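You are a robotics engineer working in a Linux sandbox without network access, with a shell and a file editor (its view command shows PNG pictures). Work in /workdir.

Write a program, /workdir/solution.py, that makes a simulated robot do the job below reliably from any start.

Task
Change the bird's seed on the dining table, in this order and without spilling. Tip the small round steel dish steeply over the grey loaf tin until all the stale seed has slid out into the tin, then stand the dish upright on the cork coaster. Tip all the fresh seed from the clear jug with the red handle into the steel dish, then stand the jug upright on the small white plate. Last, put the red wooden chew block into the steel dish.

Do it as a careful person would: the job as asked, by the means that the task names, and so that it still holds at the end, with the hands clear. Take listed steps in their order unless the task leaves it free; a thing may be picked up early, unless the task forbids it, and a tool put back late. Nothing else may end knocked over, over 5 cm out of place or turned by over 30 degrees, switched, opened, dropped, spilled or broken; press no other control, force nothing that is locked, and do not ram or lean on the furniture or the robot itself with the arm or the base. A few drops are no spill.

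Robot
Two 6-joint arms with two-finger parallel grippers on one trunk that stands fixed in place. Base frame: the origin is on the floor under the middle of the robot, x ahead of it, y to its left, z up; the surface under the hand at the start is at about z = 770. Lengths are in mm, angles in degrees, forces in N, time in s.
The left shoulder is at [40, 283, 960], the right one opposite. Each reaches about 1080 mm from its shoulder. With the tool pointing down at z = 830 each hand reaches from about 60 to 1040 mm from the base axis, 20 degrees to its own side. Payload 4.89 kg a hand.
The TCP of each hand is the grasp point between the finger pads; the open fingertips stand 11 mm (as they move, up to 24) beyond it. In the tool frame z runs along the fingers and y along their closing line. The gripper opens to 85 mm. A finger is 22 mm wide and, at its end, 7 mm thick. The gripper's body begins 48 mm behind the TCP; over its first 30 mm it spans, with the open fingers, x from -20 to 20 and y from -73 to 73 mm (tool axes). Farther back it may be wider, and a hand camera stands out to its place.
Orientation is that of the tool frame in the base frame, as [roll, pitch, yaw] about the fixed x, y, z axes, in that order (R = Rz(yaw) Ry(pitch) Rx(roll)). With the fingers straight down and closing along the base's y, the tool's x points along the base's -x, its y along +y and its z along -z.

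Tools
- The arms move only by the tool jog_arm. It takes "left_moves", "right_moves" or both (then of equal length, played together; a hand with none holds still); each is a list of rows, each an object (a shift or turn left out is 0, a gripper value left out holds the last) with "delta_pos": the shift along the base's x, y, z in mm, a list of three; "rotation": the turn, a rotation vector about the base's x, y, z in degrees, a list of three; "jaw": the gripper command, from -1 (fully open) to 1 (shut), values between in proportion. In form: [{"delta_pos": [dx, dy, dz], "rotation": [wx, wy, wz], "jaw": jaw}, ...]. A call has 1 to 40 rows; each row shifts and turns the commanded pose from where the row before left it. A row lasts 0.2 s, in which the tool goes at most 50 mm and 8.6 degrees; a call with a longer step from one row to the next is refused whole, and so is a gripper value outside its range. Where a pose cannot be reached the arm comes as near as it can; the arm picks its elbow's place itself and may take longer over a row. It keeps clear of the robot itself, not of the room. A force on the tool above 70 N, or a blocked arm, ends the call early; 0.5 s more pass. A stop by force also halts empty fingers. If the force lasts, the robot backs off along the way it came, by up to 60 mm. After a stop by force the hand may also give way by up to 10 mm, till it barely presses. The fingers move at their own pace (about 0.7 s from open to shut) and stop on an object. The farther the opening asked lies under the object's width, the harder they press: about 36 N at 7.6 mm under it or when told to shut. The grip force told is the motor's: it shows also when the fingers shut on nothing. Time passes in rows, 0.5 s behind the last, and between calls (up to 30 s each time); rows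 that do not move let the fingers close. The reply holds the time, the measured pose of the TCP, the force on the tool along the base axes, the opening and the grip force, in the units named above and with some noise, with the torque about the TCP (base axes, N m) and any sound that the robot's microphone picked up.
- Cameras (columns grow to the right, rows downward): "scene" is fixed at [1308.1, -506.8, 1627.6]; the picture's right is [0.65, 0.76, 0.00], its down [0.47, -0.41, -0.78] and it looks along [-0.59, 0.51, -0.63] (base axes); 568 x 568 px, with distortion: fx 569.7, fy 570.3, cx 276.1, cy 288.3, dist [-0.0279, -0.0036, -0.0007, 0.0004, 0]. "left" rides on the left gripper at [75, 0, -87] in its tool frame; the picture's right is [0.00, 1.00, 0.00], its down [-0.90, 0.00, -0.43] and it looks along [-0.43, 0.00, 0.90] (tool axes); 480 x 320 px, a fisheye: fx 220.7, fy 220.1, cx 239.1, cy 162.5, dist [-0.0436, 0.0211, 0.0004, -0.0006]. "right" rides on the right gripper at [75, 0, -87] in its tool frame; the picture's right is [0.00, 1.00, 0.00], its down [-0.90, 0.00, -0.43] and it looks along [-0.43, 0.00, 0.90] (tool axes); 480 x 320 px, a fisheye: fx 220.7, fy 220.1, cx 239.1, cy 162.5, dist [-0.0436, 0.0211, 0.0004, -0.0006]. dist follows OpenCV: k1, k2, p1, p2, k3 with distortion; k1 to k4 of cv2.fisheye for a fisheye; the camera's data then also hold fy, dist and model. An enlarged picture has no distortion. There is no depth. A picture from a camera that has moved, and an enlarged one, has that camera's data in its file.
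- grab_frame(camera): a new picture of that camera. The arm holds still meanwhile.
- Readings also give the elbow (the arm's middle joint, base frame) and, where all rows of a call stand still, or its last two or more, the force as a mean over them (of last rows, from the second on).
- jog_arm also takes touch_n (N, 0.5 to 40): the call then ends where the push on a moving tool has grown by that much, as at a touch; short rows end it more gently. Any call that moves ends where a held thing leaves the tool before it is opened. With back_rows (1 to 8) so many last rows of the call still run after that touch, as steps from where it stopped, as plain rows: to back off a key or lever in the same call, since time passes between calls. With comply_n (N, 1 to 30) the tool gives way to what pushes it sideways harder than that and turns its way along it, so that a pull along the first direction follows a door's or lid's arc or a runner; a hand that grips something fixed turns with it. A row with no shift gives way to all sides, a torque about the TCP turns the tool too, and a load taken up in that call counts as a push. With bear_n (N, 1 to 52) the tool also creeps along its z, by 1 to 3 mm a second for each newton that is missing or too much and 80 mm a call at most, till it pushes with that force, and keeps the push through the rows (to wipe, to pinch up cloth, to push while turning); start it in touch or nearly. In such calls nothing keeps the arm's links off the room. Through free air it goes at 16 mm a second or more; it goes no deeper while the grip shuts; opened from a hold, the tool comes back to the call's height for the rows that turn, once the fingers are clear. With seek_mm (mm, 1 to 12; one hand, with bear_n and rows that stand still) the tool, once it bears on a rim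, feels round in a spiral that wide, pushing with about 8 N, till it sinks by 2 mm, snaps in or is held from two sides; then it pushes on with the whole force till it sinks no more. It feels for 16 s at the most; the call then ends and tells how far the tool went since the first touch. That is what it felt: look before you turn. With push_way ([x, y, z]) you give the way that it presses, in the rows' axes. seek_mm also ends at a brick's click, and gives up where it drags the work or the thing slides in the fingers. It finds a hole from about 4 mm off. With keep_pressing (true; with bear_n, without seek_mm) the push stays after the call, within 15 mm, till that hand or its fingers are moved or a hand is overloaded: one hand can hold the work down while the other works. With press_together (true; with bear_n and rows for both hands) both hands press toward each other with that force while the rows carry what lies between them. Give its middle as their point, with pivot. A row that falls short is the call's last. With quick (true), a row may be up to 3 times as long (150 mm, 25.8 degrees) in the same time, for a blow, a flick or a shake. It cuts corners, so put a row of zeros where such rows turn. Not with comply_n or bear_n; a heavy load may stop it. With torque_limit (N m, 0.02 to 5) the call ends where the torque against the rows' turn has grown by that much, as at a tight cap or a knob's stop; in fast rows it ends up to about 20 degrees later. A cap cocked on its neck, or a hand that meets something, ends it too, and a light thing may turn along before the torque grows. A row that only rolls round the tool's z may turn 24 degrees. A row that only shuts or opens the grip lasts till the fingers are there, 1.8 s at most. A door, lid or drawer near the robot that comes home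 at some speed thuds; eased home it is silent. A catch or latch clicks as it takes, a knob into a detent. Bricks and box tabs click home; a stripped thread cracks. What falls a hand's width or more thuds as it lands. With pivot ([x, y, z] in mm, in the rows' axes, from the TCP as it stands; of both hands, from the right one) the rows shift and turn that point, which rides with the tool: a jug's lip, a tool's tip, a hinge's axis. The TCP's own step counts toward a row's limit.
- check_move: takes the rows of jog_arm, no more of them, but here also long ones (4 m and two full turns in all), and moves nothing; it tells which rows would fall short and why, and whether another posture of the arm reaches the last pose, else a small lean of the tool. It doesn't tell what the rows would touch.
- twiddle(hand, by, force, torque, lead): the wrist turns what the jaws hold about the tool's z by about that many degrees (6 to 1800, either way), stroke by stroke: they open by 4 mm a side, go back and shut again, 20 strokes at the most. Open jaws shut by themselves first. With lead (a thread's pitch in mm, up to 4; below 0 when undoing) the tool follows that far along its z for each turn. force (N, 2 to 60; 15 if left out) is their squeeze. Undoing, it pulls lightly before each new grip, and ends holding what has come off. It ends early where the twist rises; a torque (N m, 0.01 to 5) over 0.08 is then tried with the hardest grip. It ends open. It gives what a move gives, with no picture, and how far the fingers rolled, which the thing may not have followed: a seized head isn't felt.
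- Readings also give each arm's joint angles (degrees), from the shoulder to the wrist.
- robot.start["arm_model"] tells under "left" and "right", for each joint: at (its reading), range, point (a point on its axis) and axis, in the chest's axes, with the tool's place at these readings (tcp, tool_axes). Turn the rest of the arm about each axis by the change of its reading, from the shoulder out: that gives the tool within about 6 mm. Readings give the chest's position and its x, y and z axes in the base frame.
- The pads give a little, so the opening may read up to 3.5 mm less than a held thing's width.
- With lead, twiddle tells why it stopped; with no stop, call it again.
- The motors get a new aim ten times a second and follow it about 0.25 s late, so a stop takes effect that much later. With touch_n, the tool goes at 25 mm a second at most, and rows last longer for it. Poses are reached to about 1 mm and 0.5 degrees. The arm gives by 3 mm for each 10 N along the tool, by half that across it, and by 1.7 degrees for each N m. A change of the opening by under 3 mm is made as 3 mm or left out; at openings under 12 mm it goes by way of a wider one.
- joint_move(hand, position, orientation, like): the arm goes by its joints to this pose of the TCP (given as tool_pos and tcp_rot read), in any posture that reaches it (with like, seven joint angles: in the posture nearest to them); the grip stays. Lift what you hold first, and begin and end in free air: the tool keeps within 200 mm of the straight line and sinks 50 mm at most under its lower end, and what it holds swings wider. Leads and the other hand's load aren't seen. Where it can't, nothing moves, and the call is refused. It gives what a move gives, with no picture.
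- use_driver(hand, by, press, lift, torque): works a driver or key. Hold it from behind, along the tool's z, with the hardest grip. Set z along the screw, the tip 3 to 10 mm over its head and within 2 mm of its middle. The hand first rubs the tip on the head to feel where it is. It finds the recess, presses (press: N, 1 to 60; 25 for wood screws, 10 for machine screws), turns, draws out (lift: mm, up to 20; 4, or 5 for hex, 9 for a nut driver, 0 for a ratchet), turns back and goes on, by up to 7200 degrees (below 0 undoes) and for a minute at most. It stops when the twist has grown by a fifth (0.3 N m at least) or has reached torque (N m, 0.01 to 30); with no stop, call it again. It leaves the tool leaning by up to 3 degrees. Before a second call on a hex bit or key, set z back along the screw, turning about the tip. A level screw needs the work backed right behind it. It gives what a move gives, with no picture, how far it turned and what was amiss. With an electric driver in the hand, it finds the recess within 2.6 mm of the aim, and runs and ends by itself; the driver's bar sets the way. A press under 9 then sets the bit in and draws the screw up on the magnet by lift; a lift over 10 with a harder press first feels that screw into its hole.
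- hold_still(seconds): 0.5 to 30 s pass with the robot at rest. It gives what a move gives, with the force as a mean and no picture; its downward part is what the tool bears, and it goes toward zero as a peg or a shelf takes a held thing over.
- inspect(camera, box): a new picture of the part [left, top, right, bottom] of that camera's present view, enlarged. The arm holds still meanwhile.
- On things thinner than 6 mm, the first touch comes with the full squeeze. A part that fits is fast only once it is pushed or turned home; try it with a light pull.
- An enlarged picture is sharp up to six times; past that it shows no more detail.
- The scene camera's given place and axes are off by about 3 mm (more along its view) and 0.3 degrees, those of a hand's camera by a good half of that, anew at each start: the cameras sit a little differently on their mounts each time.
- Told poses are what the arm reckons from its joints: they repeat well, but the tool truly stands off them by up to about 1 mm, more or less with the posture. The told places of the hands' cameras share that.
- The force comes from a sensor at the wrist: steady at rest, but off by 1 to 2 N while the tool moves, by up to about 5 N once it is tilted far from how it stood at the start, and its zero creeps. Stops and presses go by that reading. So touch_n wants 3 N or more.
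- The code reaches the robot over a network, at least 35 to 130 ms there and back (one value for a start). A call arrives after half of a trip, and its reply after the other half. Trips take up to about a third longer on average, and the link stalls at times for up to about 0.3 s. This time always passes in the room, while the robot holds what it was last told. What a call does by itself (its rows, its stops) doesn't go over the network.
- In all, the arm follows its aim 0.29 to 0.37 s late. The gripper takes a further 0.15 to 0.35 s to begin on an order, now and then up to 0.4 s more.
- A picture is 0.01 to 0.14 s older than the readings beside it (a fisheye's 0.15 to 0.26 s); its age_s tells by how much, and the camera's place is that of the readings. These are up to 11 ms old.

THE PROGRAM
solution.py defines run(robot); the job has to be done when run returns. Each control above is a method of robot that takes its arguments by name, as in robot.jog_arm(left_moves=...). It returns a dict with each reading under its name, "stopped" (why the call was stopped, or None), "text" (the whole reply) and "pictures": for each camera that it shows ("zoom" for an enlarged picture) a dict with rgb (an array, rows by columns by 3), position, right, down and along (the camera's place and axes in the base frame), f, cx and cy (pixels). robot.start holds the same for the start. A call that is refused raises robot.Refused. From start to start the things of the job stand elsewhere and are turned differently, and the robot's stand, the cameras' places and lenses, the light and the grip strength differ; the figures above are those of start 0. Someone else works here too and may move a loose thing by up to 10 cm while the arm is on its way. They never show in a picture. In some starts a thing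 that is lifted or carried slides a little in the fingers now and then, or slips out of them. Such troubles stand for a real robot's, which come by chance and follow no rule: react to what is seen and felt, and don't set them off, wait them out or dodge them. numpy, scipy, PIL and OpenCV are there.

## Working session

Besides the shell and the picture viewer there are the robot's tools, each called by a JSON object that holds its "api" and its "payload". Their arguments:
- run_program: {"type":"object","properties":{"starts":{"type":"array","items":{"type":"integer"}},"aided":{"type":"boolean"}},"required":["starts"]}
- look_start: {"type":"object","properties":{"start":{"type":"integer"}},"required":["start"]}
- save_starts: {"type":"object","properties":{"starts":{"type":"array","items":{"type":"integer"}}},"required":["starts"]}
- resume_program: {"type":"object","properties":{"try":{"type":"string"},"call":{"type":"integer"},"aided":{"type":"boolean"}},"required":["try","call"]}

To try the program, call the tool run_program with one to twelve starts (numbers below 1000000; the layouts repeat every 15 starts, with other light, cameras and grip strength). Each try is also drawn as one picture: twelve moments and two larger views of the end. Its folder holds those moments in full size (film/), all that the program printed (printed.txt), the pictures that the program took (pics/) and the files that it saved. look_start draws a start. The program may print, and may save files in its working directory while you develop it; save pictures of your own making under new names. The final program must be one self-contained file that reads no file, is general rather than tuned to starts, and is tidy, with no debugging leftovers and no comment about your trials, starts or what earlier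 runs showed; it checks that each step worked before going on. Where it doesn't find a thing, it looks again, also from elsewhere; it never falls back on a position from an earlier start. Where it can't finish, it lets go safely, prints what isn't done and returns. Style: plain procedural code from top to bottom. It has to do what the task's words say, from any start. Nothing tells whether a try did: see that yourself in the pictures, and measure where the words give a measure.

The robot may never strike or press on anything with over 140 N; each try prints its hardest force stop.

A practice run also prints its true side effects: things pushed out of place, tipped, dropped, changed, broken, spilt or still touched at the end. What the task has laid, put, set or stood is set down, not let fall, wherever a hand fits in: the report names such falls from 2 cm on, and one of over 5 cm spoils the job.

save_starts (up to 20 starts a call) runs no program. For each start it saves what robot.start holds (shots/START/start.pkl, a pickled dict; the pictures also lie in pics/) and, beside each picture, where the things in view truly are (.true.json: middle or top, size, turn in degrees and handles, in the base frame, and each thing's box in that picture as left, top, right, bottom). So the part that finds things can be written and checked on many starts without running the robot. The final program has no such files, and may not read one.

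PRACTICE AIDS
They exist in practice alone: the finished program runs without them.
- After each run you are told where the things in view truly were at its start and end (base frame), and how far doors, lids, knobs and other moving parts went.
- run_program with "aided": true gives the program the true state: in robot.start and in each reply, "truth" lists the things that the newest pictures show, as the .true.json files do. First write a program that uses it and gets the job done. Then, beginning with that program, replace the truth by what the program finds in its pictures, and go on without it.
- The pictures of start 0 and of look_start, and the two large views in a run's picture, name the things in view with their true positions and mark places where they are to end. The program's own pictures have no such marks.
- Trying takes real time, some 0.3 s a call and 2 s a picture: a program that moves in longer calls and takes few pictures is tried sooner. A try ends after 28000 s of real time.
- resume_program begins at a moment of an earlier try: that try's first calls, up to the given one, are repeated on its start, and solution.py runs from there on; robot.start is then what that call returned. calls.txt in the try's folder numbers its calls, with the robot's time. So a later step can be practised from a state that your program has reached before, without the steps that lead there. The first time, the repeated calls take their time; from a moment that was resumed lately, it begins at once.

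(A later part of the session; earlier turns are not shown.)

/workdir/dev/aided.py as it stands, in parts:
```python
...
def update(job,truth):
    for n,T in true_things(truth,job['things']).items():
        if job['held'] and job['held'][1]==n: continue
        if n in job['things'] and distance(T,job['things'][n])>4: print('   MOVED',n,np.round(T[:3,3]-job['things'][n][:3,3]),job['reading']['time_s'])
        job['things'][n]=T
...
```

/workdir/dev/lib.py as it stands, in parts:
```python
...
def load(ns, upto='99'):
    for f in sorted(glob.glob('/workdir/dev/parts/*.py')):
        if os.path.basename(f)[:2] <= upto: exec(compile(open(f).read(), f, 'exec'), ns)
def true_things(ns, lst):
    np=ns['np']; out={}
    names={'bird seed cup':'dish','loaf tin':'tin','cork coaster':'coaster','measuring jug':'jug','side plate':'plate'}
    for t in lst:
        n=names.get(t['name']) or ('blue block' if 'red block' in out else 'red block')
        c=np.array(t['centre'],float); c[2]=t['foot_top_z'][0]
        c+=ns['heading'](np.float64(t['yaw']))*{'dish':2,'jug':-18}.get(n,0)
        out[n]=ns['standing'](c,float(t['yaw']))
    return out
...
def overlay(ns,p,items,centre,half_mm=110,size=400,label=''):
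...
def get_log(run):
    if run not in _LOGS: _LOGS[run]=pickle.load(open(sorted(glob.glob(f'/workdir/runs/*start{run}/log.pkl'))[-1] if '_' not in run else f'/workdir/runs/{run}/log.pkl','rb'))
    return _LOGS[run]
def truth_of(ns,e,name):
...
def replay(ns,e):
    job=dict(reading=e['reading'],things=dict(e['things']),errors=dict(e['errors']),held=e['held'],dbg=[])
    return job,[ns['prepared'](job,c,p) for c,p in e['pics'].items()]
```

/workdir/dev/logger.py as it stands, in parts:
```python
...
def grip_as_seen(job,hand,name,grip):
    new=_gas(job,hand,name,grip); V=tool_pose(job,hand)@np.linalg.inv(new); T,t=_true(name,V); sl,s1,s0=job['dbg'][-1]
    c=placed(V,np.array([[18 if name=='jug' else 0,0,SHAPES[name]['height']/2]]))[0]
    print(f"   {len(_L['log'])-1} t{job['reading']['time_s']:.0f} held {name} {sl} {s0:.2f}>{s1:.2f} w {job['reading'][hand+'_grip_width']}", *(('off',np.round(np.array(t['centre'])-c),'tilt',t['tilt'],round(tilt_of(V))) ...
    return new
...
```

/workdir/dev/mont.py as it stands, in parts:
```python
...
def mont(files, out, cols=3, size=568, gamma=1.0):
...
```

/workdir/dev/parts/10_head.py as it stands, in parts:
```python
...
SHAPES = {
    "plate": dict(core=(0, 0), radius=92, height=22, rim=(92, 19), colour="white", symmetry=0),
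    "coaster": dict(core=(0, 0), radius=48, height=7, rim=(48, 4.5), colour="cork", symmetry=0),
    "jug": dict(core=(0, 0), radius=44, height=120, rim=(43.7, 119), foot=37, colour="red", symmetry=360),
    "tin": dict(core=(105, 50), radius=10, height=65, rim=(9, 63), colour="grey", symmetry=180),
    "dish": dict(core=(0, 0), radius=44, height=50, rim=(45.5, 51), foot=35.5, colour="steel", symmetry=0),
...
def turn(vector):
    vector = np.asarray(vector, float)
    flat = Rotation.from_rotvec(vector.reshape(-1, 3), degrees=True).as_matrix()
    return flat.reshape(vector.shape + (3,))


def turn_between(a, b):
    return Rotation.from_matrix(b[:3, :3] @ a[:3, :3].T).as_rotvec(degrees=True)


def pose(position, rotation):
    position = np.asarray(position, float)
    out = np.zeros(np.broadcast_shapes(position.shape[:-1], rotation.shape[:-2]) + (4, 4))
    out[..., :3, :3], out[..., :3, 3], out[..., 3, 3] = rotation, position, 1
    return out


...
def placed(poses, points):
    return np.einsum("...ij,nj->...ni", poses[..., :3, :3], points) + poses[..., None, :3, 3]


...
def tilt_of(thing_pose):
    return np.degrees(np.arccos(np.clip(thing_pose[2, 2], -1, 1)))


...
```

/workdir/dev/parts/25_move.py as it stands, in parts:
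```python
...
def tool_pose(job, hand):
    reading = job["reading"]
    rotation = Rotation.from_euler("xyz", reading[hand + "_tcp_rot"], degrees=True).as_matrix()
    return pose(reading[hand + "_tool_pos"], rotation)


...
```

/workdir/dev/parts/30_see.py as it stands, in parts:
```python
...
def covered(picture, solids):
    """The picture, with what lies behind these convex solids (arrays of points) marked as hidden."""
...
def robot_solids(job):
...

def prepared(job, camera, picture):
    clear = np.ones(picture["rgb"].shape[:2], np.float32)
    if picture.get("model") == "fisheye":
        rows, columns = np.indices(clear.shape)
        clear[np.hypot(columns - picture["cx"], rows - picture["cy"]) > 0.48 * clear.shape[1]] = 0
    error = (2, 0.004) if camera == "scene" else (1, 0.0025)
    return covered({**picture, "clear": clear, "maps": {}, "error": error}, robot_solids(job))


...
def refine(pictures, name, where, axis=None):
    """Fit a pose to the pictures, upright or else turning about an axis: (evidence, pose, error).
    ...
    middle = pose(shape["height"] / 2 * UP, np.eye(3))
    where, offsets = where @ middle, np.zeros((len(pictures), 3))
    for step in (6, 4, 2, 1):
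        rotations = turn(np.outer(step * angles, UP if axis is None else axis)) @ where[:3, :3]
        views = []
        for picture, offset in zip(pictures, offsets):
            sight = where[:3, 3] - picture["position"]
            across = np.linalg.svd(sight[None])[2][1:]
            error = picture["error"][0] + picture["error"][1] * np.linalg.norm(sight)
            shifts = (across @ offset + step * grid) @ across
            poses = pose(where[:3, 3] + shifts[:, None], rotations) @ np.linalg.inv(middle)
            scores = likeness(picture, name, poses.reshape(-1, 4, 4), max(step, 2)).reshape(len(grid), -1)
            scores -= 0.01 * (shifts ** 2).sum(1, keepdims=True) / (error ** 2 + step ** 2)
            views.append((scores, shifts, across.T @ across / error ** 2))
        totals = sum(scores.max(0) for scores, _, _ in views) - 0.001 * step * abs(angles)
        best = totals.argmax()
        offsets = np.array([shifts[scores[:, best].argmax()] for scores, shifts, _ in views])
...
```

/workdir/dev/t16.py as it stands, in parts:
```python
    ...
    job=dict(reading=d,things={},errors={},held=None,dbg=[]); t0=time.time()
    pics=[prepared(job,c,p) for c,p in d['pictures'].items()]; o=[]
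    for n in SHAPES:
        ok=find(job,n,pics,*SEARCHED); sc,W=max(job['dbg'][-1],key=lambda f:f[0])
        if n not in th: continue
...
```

View /workdir/pics/m.png

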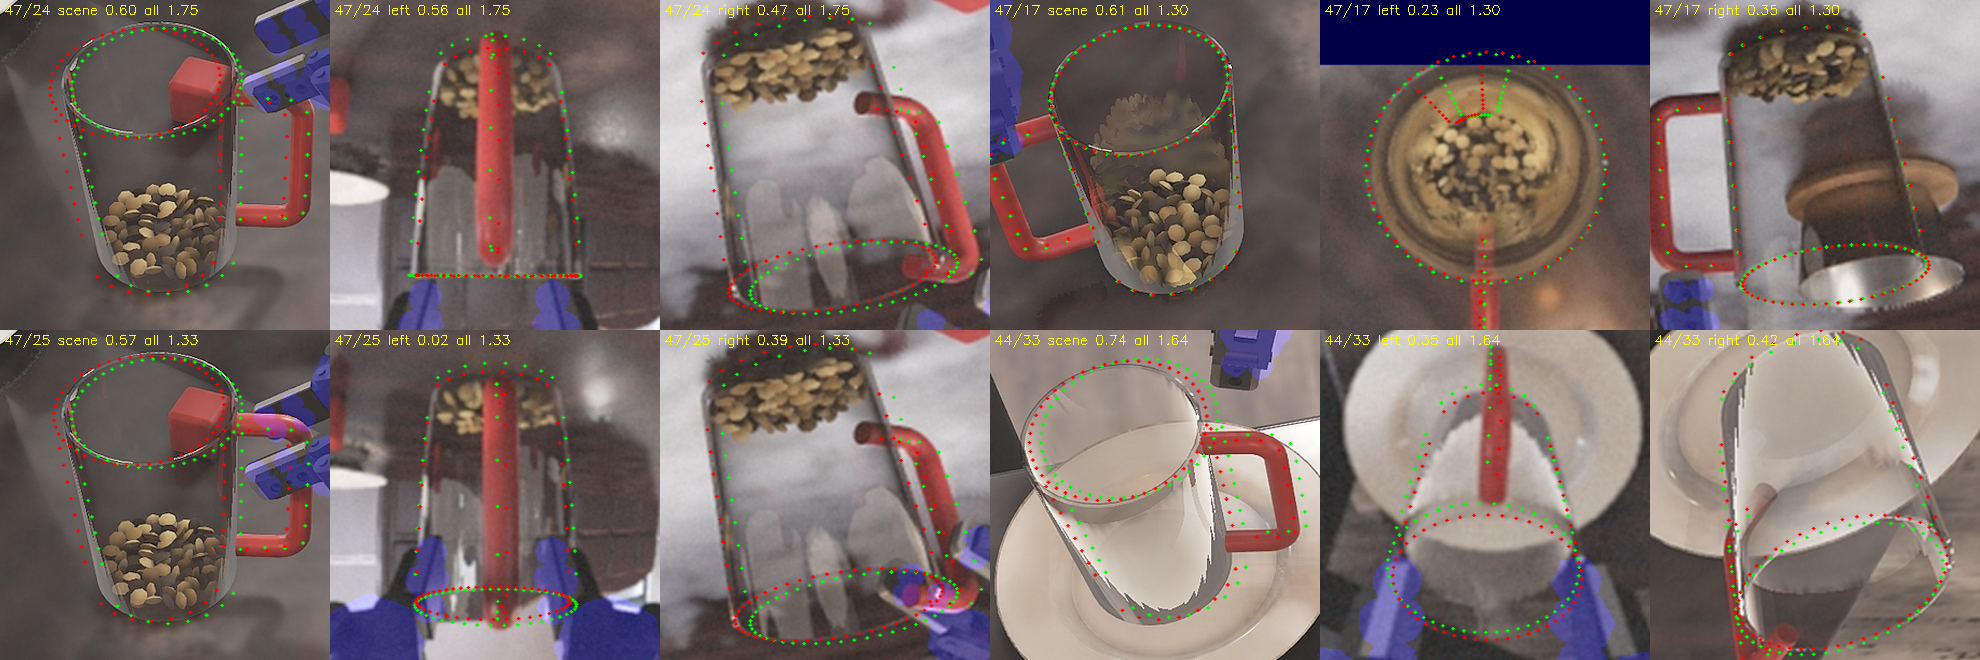

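```bash
cd /workdir && sed -i "s/{'dish':2,'jug':-18}/{'dish':-2,'jug':-21}/g" dev/lib.py dev/logger.py && sed -i "s/\[\[18 if name=='jug' else 0,0/[[21 if name=='jug' else 0,0/" dev/logger.py && python3 - <<'E'
p='/workdir/dev/parts/30_see.py'; s=open(p).read()
s=s.replace('''    error = (2, 0.004) if camera == "scene" else (1, 0.0025)
    return covered({**picture, "clear": clear, "maps": {}, "error": error}, robot_solids(job))''','''    return covered({**picture, "clear": clear, "maps": {}}, robot_solids(job))''')
s=s.replace('def prepared(job, camera, picture):','def prepared(job, picture):').replace('prepared(job, camera, ','prepared(job, ')
s=s.replace('''error = picture["error"][0] + picture["error"][1] * np.linalg.norm(sight)''','''error = 1.3 + 0.0042 * np.linalg.norm(sight)''')
open(p,'w').write(s)
E
sed -i "s/ns\['prepared'\](job,c,p)/ns['prepared'](job,p)/" dev/lib.py; sed -i "s/prepared(job,c,p)/prepared(job,p)/; s/sc,W=max/sc,W,_=max/" dev/t16.py
cat > dev/t22.py <<'E'
import sys; sys.path.insert(0,'dev')
from lib import *; from mont import mont
load(globals(),'40')
np.set_printoptions(precision=1,suppress=True,linewidth=200)
exec(sys.argv[2]) if len(sys.argv)>2 else 0
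ims=[]
NM={'dish':'bird seed cup','jug':'measuring jug'}
for r in sys.argv[1].split(','):
  for i,e in enumerate(get_log(r)):
    if e['tag']=='locate' and e['held'] and e['held'][1] in NM:
        hand,n,G=e['held']; job=dict(reading=e['reading']); pics=[prepared(job,p) for p in e['pics'].values()]; tool=tool_pose(job,hand)
        t=[t for t in e['truth'] if t['name']==NM[n]][0]; o=''
        for ang in (None,0,-7,7):
            V=tool@pose([0,0,0],turn([0,ang or 0,0]))@np.linalg.inv(G)
            sc,W,er=refine(pics,n,V,tool[:3,1]) if ang is not None else (0,V,0)
            c=placed(W,np.array([[21 if n=='jug' else 0,0,SHAPES[n]['height']/2]]))[0]
            rot=turn_between(tool@np.linalg.inv(G),W)@tool[:3,1]
            o+=f" | {sc:.2f} off {np.linalg.norm(t['centre']-c):.0f} rot {rot:.0f} tilt {tilt_of(W):.0f}"
            if ang==0 and len(ims)<24: ims+=[overlay(globals(),p,[(n,W,(0,0,255))],c,half_mm=95,size=330,label=f'{r}/{i}') for p in pics]
        print(r,i,n,'tilt',t['tilt'],o)
mont(ims,'pics/m.png',6,330)
E
python3 dev/t22.py 44,47,51,010_start31,010_start41 | cut -c1-190
```

```text
44 6 dish tilt 48  | 0.00 off 7 rot 0 tilt 50 | 0.78 off 3 rot -5 tilt 48 | 0.77 off 3 rot -5 tilt 48 | 0.78 off 3 rot -5 tilt 48
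44 11 dish tilt 0  | 0.00 off 2 rot 0 tilt 0 | 1.07 off 2 rot 0 tilt 0 | 1.08 off 2 rot 0 tilt 0 | 1.08 off 3 rot -0 tilt 0
44 27 jug tilt 75  | 0.00 off 3 rot 0 tilt 73 | 1.02 off 5 rot 3 tilt 75 | 1.07 off 5 rot -3 tilt 71 | 1.06 off 5 rot -3 tilt 71
44 32 jug tilt 4  | 0.00 off 2 rot 0 tilt 3 | 0.94 off 4 rot -0 tilt 3 | 0.92 off 4 rot 0 tilt 3 | 0.92 off 3 rot 1 tilt 2
47 7 dish tilt 51  | 0.00 off 2 rot 0 tilt 49 | 0.52 off 10 rot -11 tilt 41 | 0.55 off 9 rot -11 tilt 41 | 0.65 off 7 rot 7 tilt 55
47 12 dish tilt 2  | 0.00 off 1 rot 0 tilt 0 | 0.75 off 3 rot 1 tilt 1 | 0.77 off 3 rot 1 tilt 1 | 0.74 off 3 rot 1 tilt 1
47 28 jug tilt 75  | 0.00 off 3 rot 0 tilt 75 | 0.77 off 2 rot -1 tilt 74 | 0.76 off 2 rot -1 tilt 74 | 0.76 off 2 rot -2 tilt 73
47 33 jug tilt 1  | 0.00 off 4 rot 0 tilt 0 | 1.09 off 5 rot 2 tilt 2 | 1.11 off 8 rot 0 tilt 0 | 1.07 off 4 rot 2 tilt 2
51 10 dish tilt 52  | 0.00 off 3 rot 0 tilt 49 | 0.89 off 6 rot 1 tilt 50 | 0.92 off 5 rot 1 tilt 50 | 0.92 off 5 rot 1 tilt 50
51 15 dish tilt 3  | 0.00 off 4 rot 0 tilt 0 | 0.81 off 6 rot 1 tilt 1 | 0.88 off 2 rot 1 tilt 1 | 0.88 off 2 rot 1 tilt 1
51 24 jug tilt 77  | 0.00 off 4 rot 0 tilt 74 | 0.62 off 4 rot 0 tilt 74 | 0.62 off 5 rot 0 tilt 74 | 0.40 off 9 rot 19 tilt 91
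51 29 jug tilt 3  | 0.00 off 5 rot 0 tilt 0 | 0.68 off 4 rot 5 tilt 5 | 0.68 off 5 rot 5 tilt 5 | 0.70 off 4 rot 5 tilt 5
010_start31 4 dish tilt 50  | 0.00 off 2 rot 0 tilt 50 | 0.62 off 3 rot -2 tilt 49 | 0.63 off 3 rot -2 tilt 49 | 0.66 off 3 rot -2 tilt 49
010_start31 16 dish tilt 0  | 0.00 off 3 rot 0 tilt 0 | 0.92 off 5 rot 1 tilt 1 | 0.91 off 5 rot 1 tilt 1 | 0.92 off 4 rot 1 tilt 1
010_start31 29 jug tilt 77  | 0.00 off 4 rot 0 tilt 75 | 0.73 off 4 rot -6 tilt 71 | 0.74 off 3 rot -5 tilt 71 | 0.72 off 10 rot -7 tilt 70
010_start31 34 jug tilt 1  | 0.00 off 5 rot 0 tilt 0 | 1.05 off 3 rot 0 tilt 0 | 1.04 off 3 rot 0 tilt 0 | 1.04 off 3 rot -0 tilt 0
010_start41 4 dish tilt 51  | 0.00 off 2 rot 0 tilt 50 | 0.43 off 2 rot -3 tilt 49 | 0.44 off 2 rot -3 tilt 49 | 0.44 off 2 rot -3 tilt 49
010_start41 9 dish tilt 1  | 0.00 off 2 rot 0 tilt 0 | 0.28 off 5 rot -4 tilt 4 | 0.31 off 4 rot -3 tilt 3 | 0.19 off 7 rot -4 tilt 4
010_start41 23 jug tilt 75  | 0.00 off 4 rot 0 tilt 75 | 0.70 off 5 rot 0 tilt 75 | 0.70 off 5 rot -1 tilt 74 | 0.57 off 10 rot 8 tilt 81
010_start41 28 jug tilt 4  | 0.00 off 4 rot 0 tilt 0 | 0.65 off 7 rot 5 tilt 5 | 0.68 off 5 rot 5 tilt 5 | 0.66 off 3 rot 5 tilt 5
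```

View /workdir/pics/m.png

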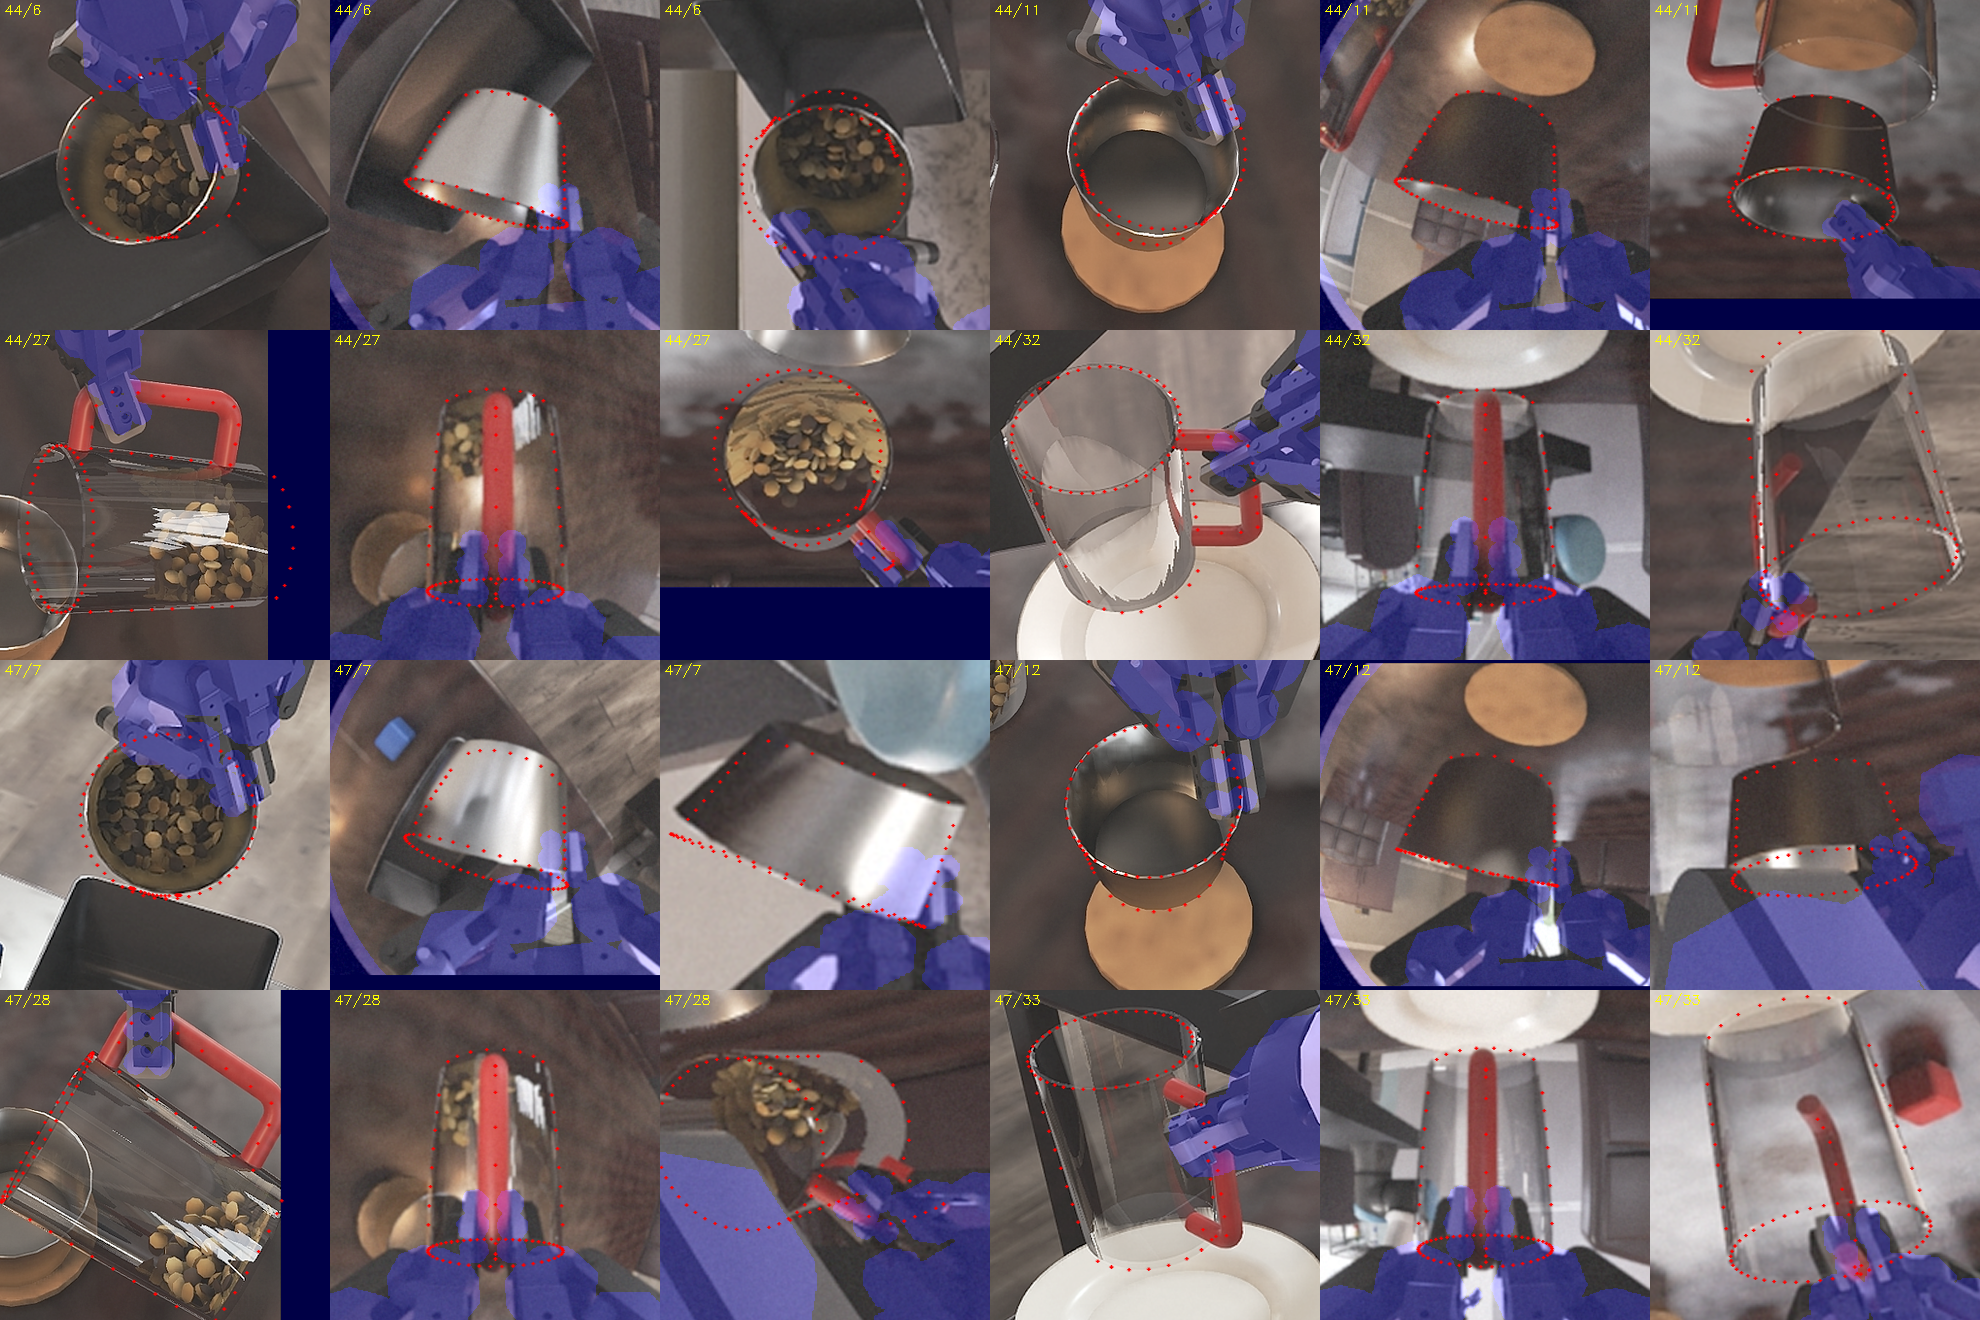

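```bash
cd /workdir && cat > dev/t23.py <<'E'
import sys; sys.path.insert(0,'dev')
from lib import *
load(globals(),'40')
cv2.setNumThreads(1)
np.set_printoptions(precision=3,suppress=True,linewidth=200)
n=sys.argv[1]; items=[]
for r in '44,47,51'.split(','):
  for i,e in enumerate(get_log(r)):
    if e['tag']!='locate' or (r=='47' and 40<i<77): continue
    job=dict(reading=e['reading'])
    if e['held'] and e['held'][1]==n: V=tool_pose(job,e['held'][0])@np.linalg.inv(e['held'][2]); ax=tool_pose(job,e['held'][0])[:3,1]
    elif e['name']==n and not e['held']: V=truth_of(globals(),e,n); ax=None
    else: continue
    items.append(([prepared(job,p) for p in e['pics'].values()],V,ax))
print(len(items))
S=SHAPES[n]; base=dict(S)
def ev(**k):
    S.update(base); S.update(k); print(k,np.mean([refine(p,n,V,ax)[0] for p,V,ax in items]).round(3),flush=True)
ev()
for d in (-1.5,1,2,3): ev(foot=base['foot']+d)
for d in (-1,1,2): ev(radius=base['radius']+d)
for d in (-2,-1,1,2): ev(rim=(base['rim'][0],base['rim'][1]+d))
for d in (-1,-.5,.5,1): ev(rim=(base['rim'][0]+d,base['rim'][1]))
E
export OMP_NUM_THREADS=1 OPENBLAS_NUM_THREADS=1; (python3 dev/t23.py dish > /tmp/a.txt 2>&1 &  python3 dev/t23.py jug > /tmp/b.txt 2>&1; wait); paste /tmp/a.txt /tmp/b.txt
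```

```text
21	26
{} 0.987	{} 1.193
{'foot': 34.0} 0.947	{'foot': 35.5} 1.165
{'foot': 36.5} 0.984	{'foot': 38} 1.192
{'foot': 37.5} 0.952	{'foot': 39} 1.165
{'foot': 38.5} 0.91	{'foot': 40} 1.116
{'radius': 43} 0.966	{'radius': 43} 1.189
{'radius': 45} 0.998	{'radius': 45} 1.188
{'radius': 46} 0.981	{'radius': 46} 1.164
{'rim': (45.5, 49)} 0.95	{'rim': (43.7, 117)} 1.184
{'rim': (45.5, 50)} 0.983	{'rim': (43.7, 118)} 1.188
{'rim': (45.5, 52)} 0.975	{'rim': (43.7, 120)} 1.19
{'rim': (45.5, 53)} 0.962	{'rim': (43.7, 121)} 1.175
{'rim': (44.5, 51)} 0.931	{'rim': (42.7, 119)} 1.198
{'rim': (45.0, 51)} 0.971	{'rim': (43.2, 119)} 1.202
{'rim': (46.0, 51)} 0.976	{'rim': (44.2, 119)} 1.177
{'rim': (46.5, 51)} 0.925	{'rim': (44.7, 119)} 1.154
```

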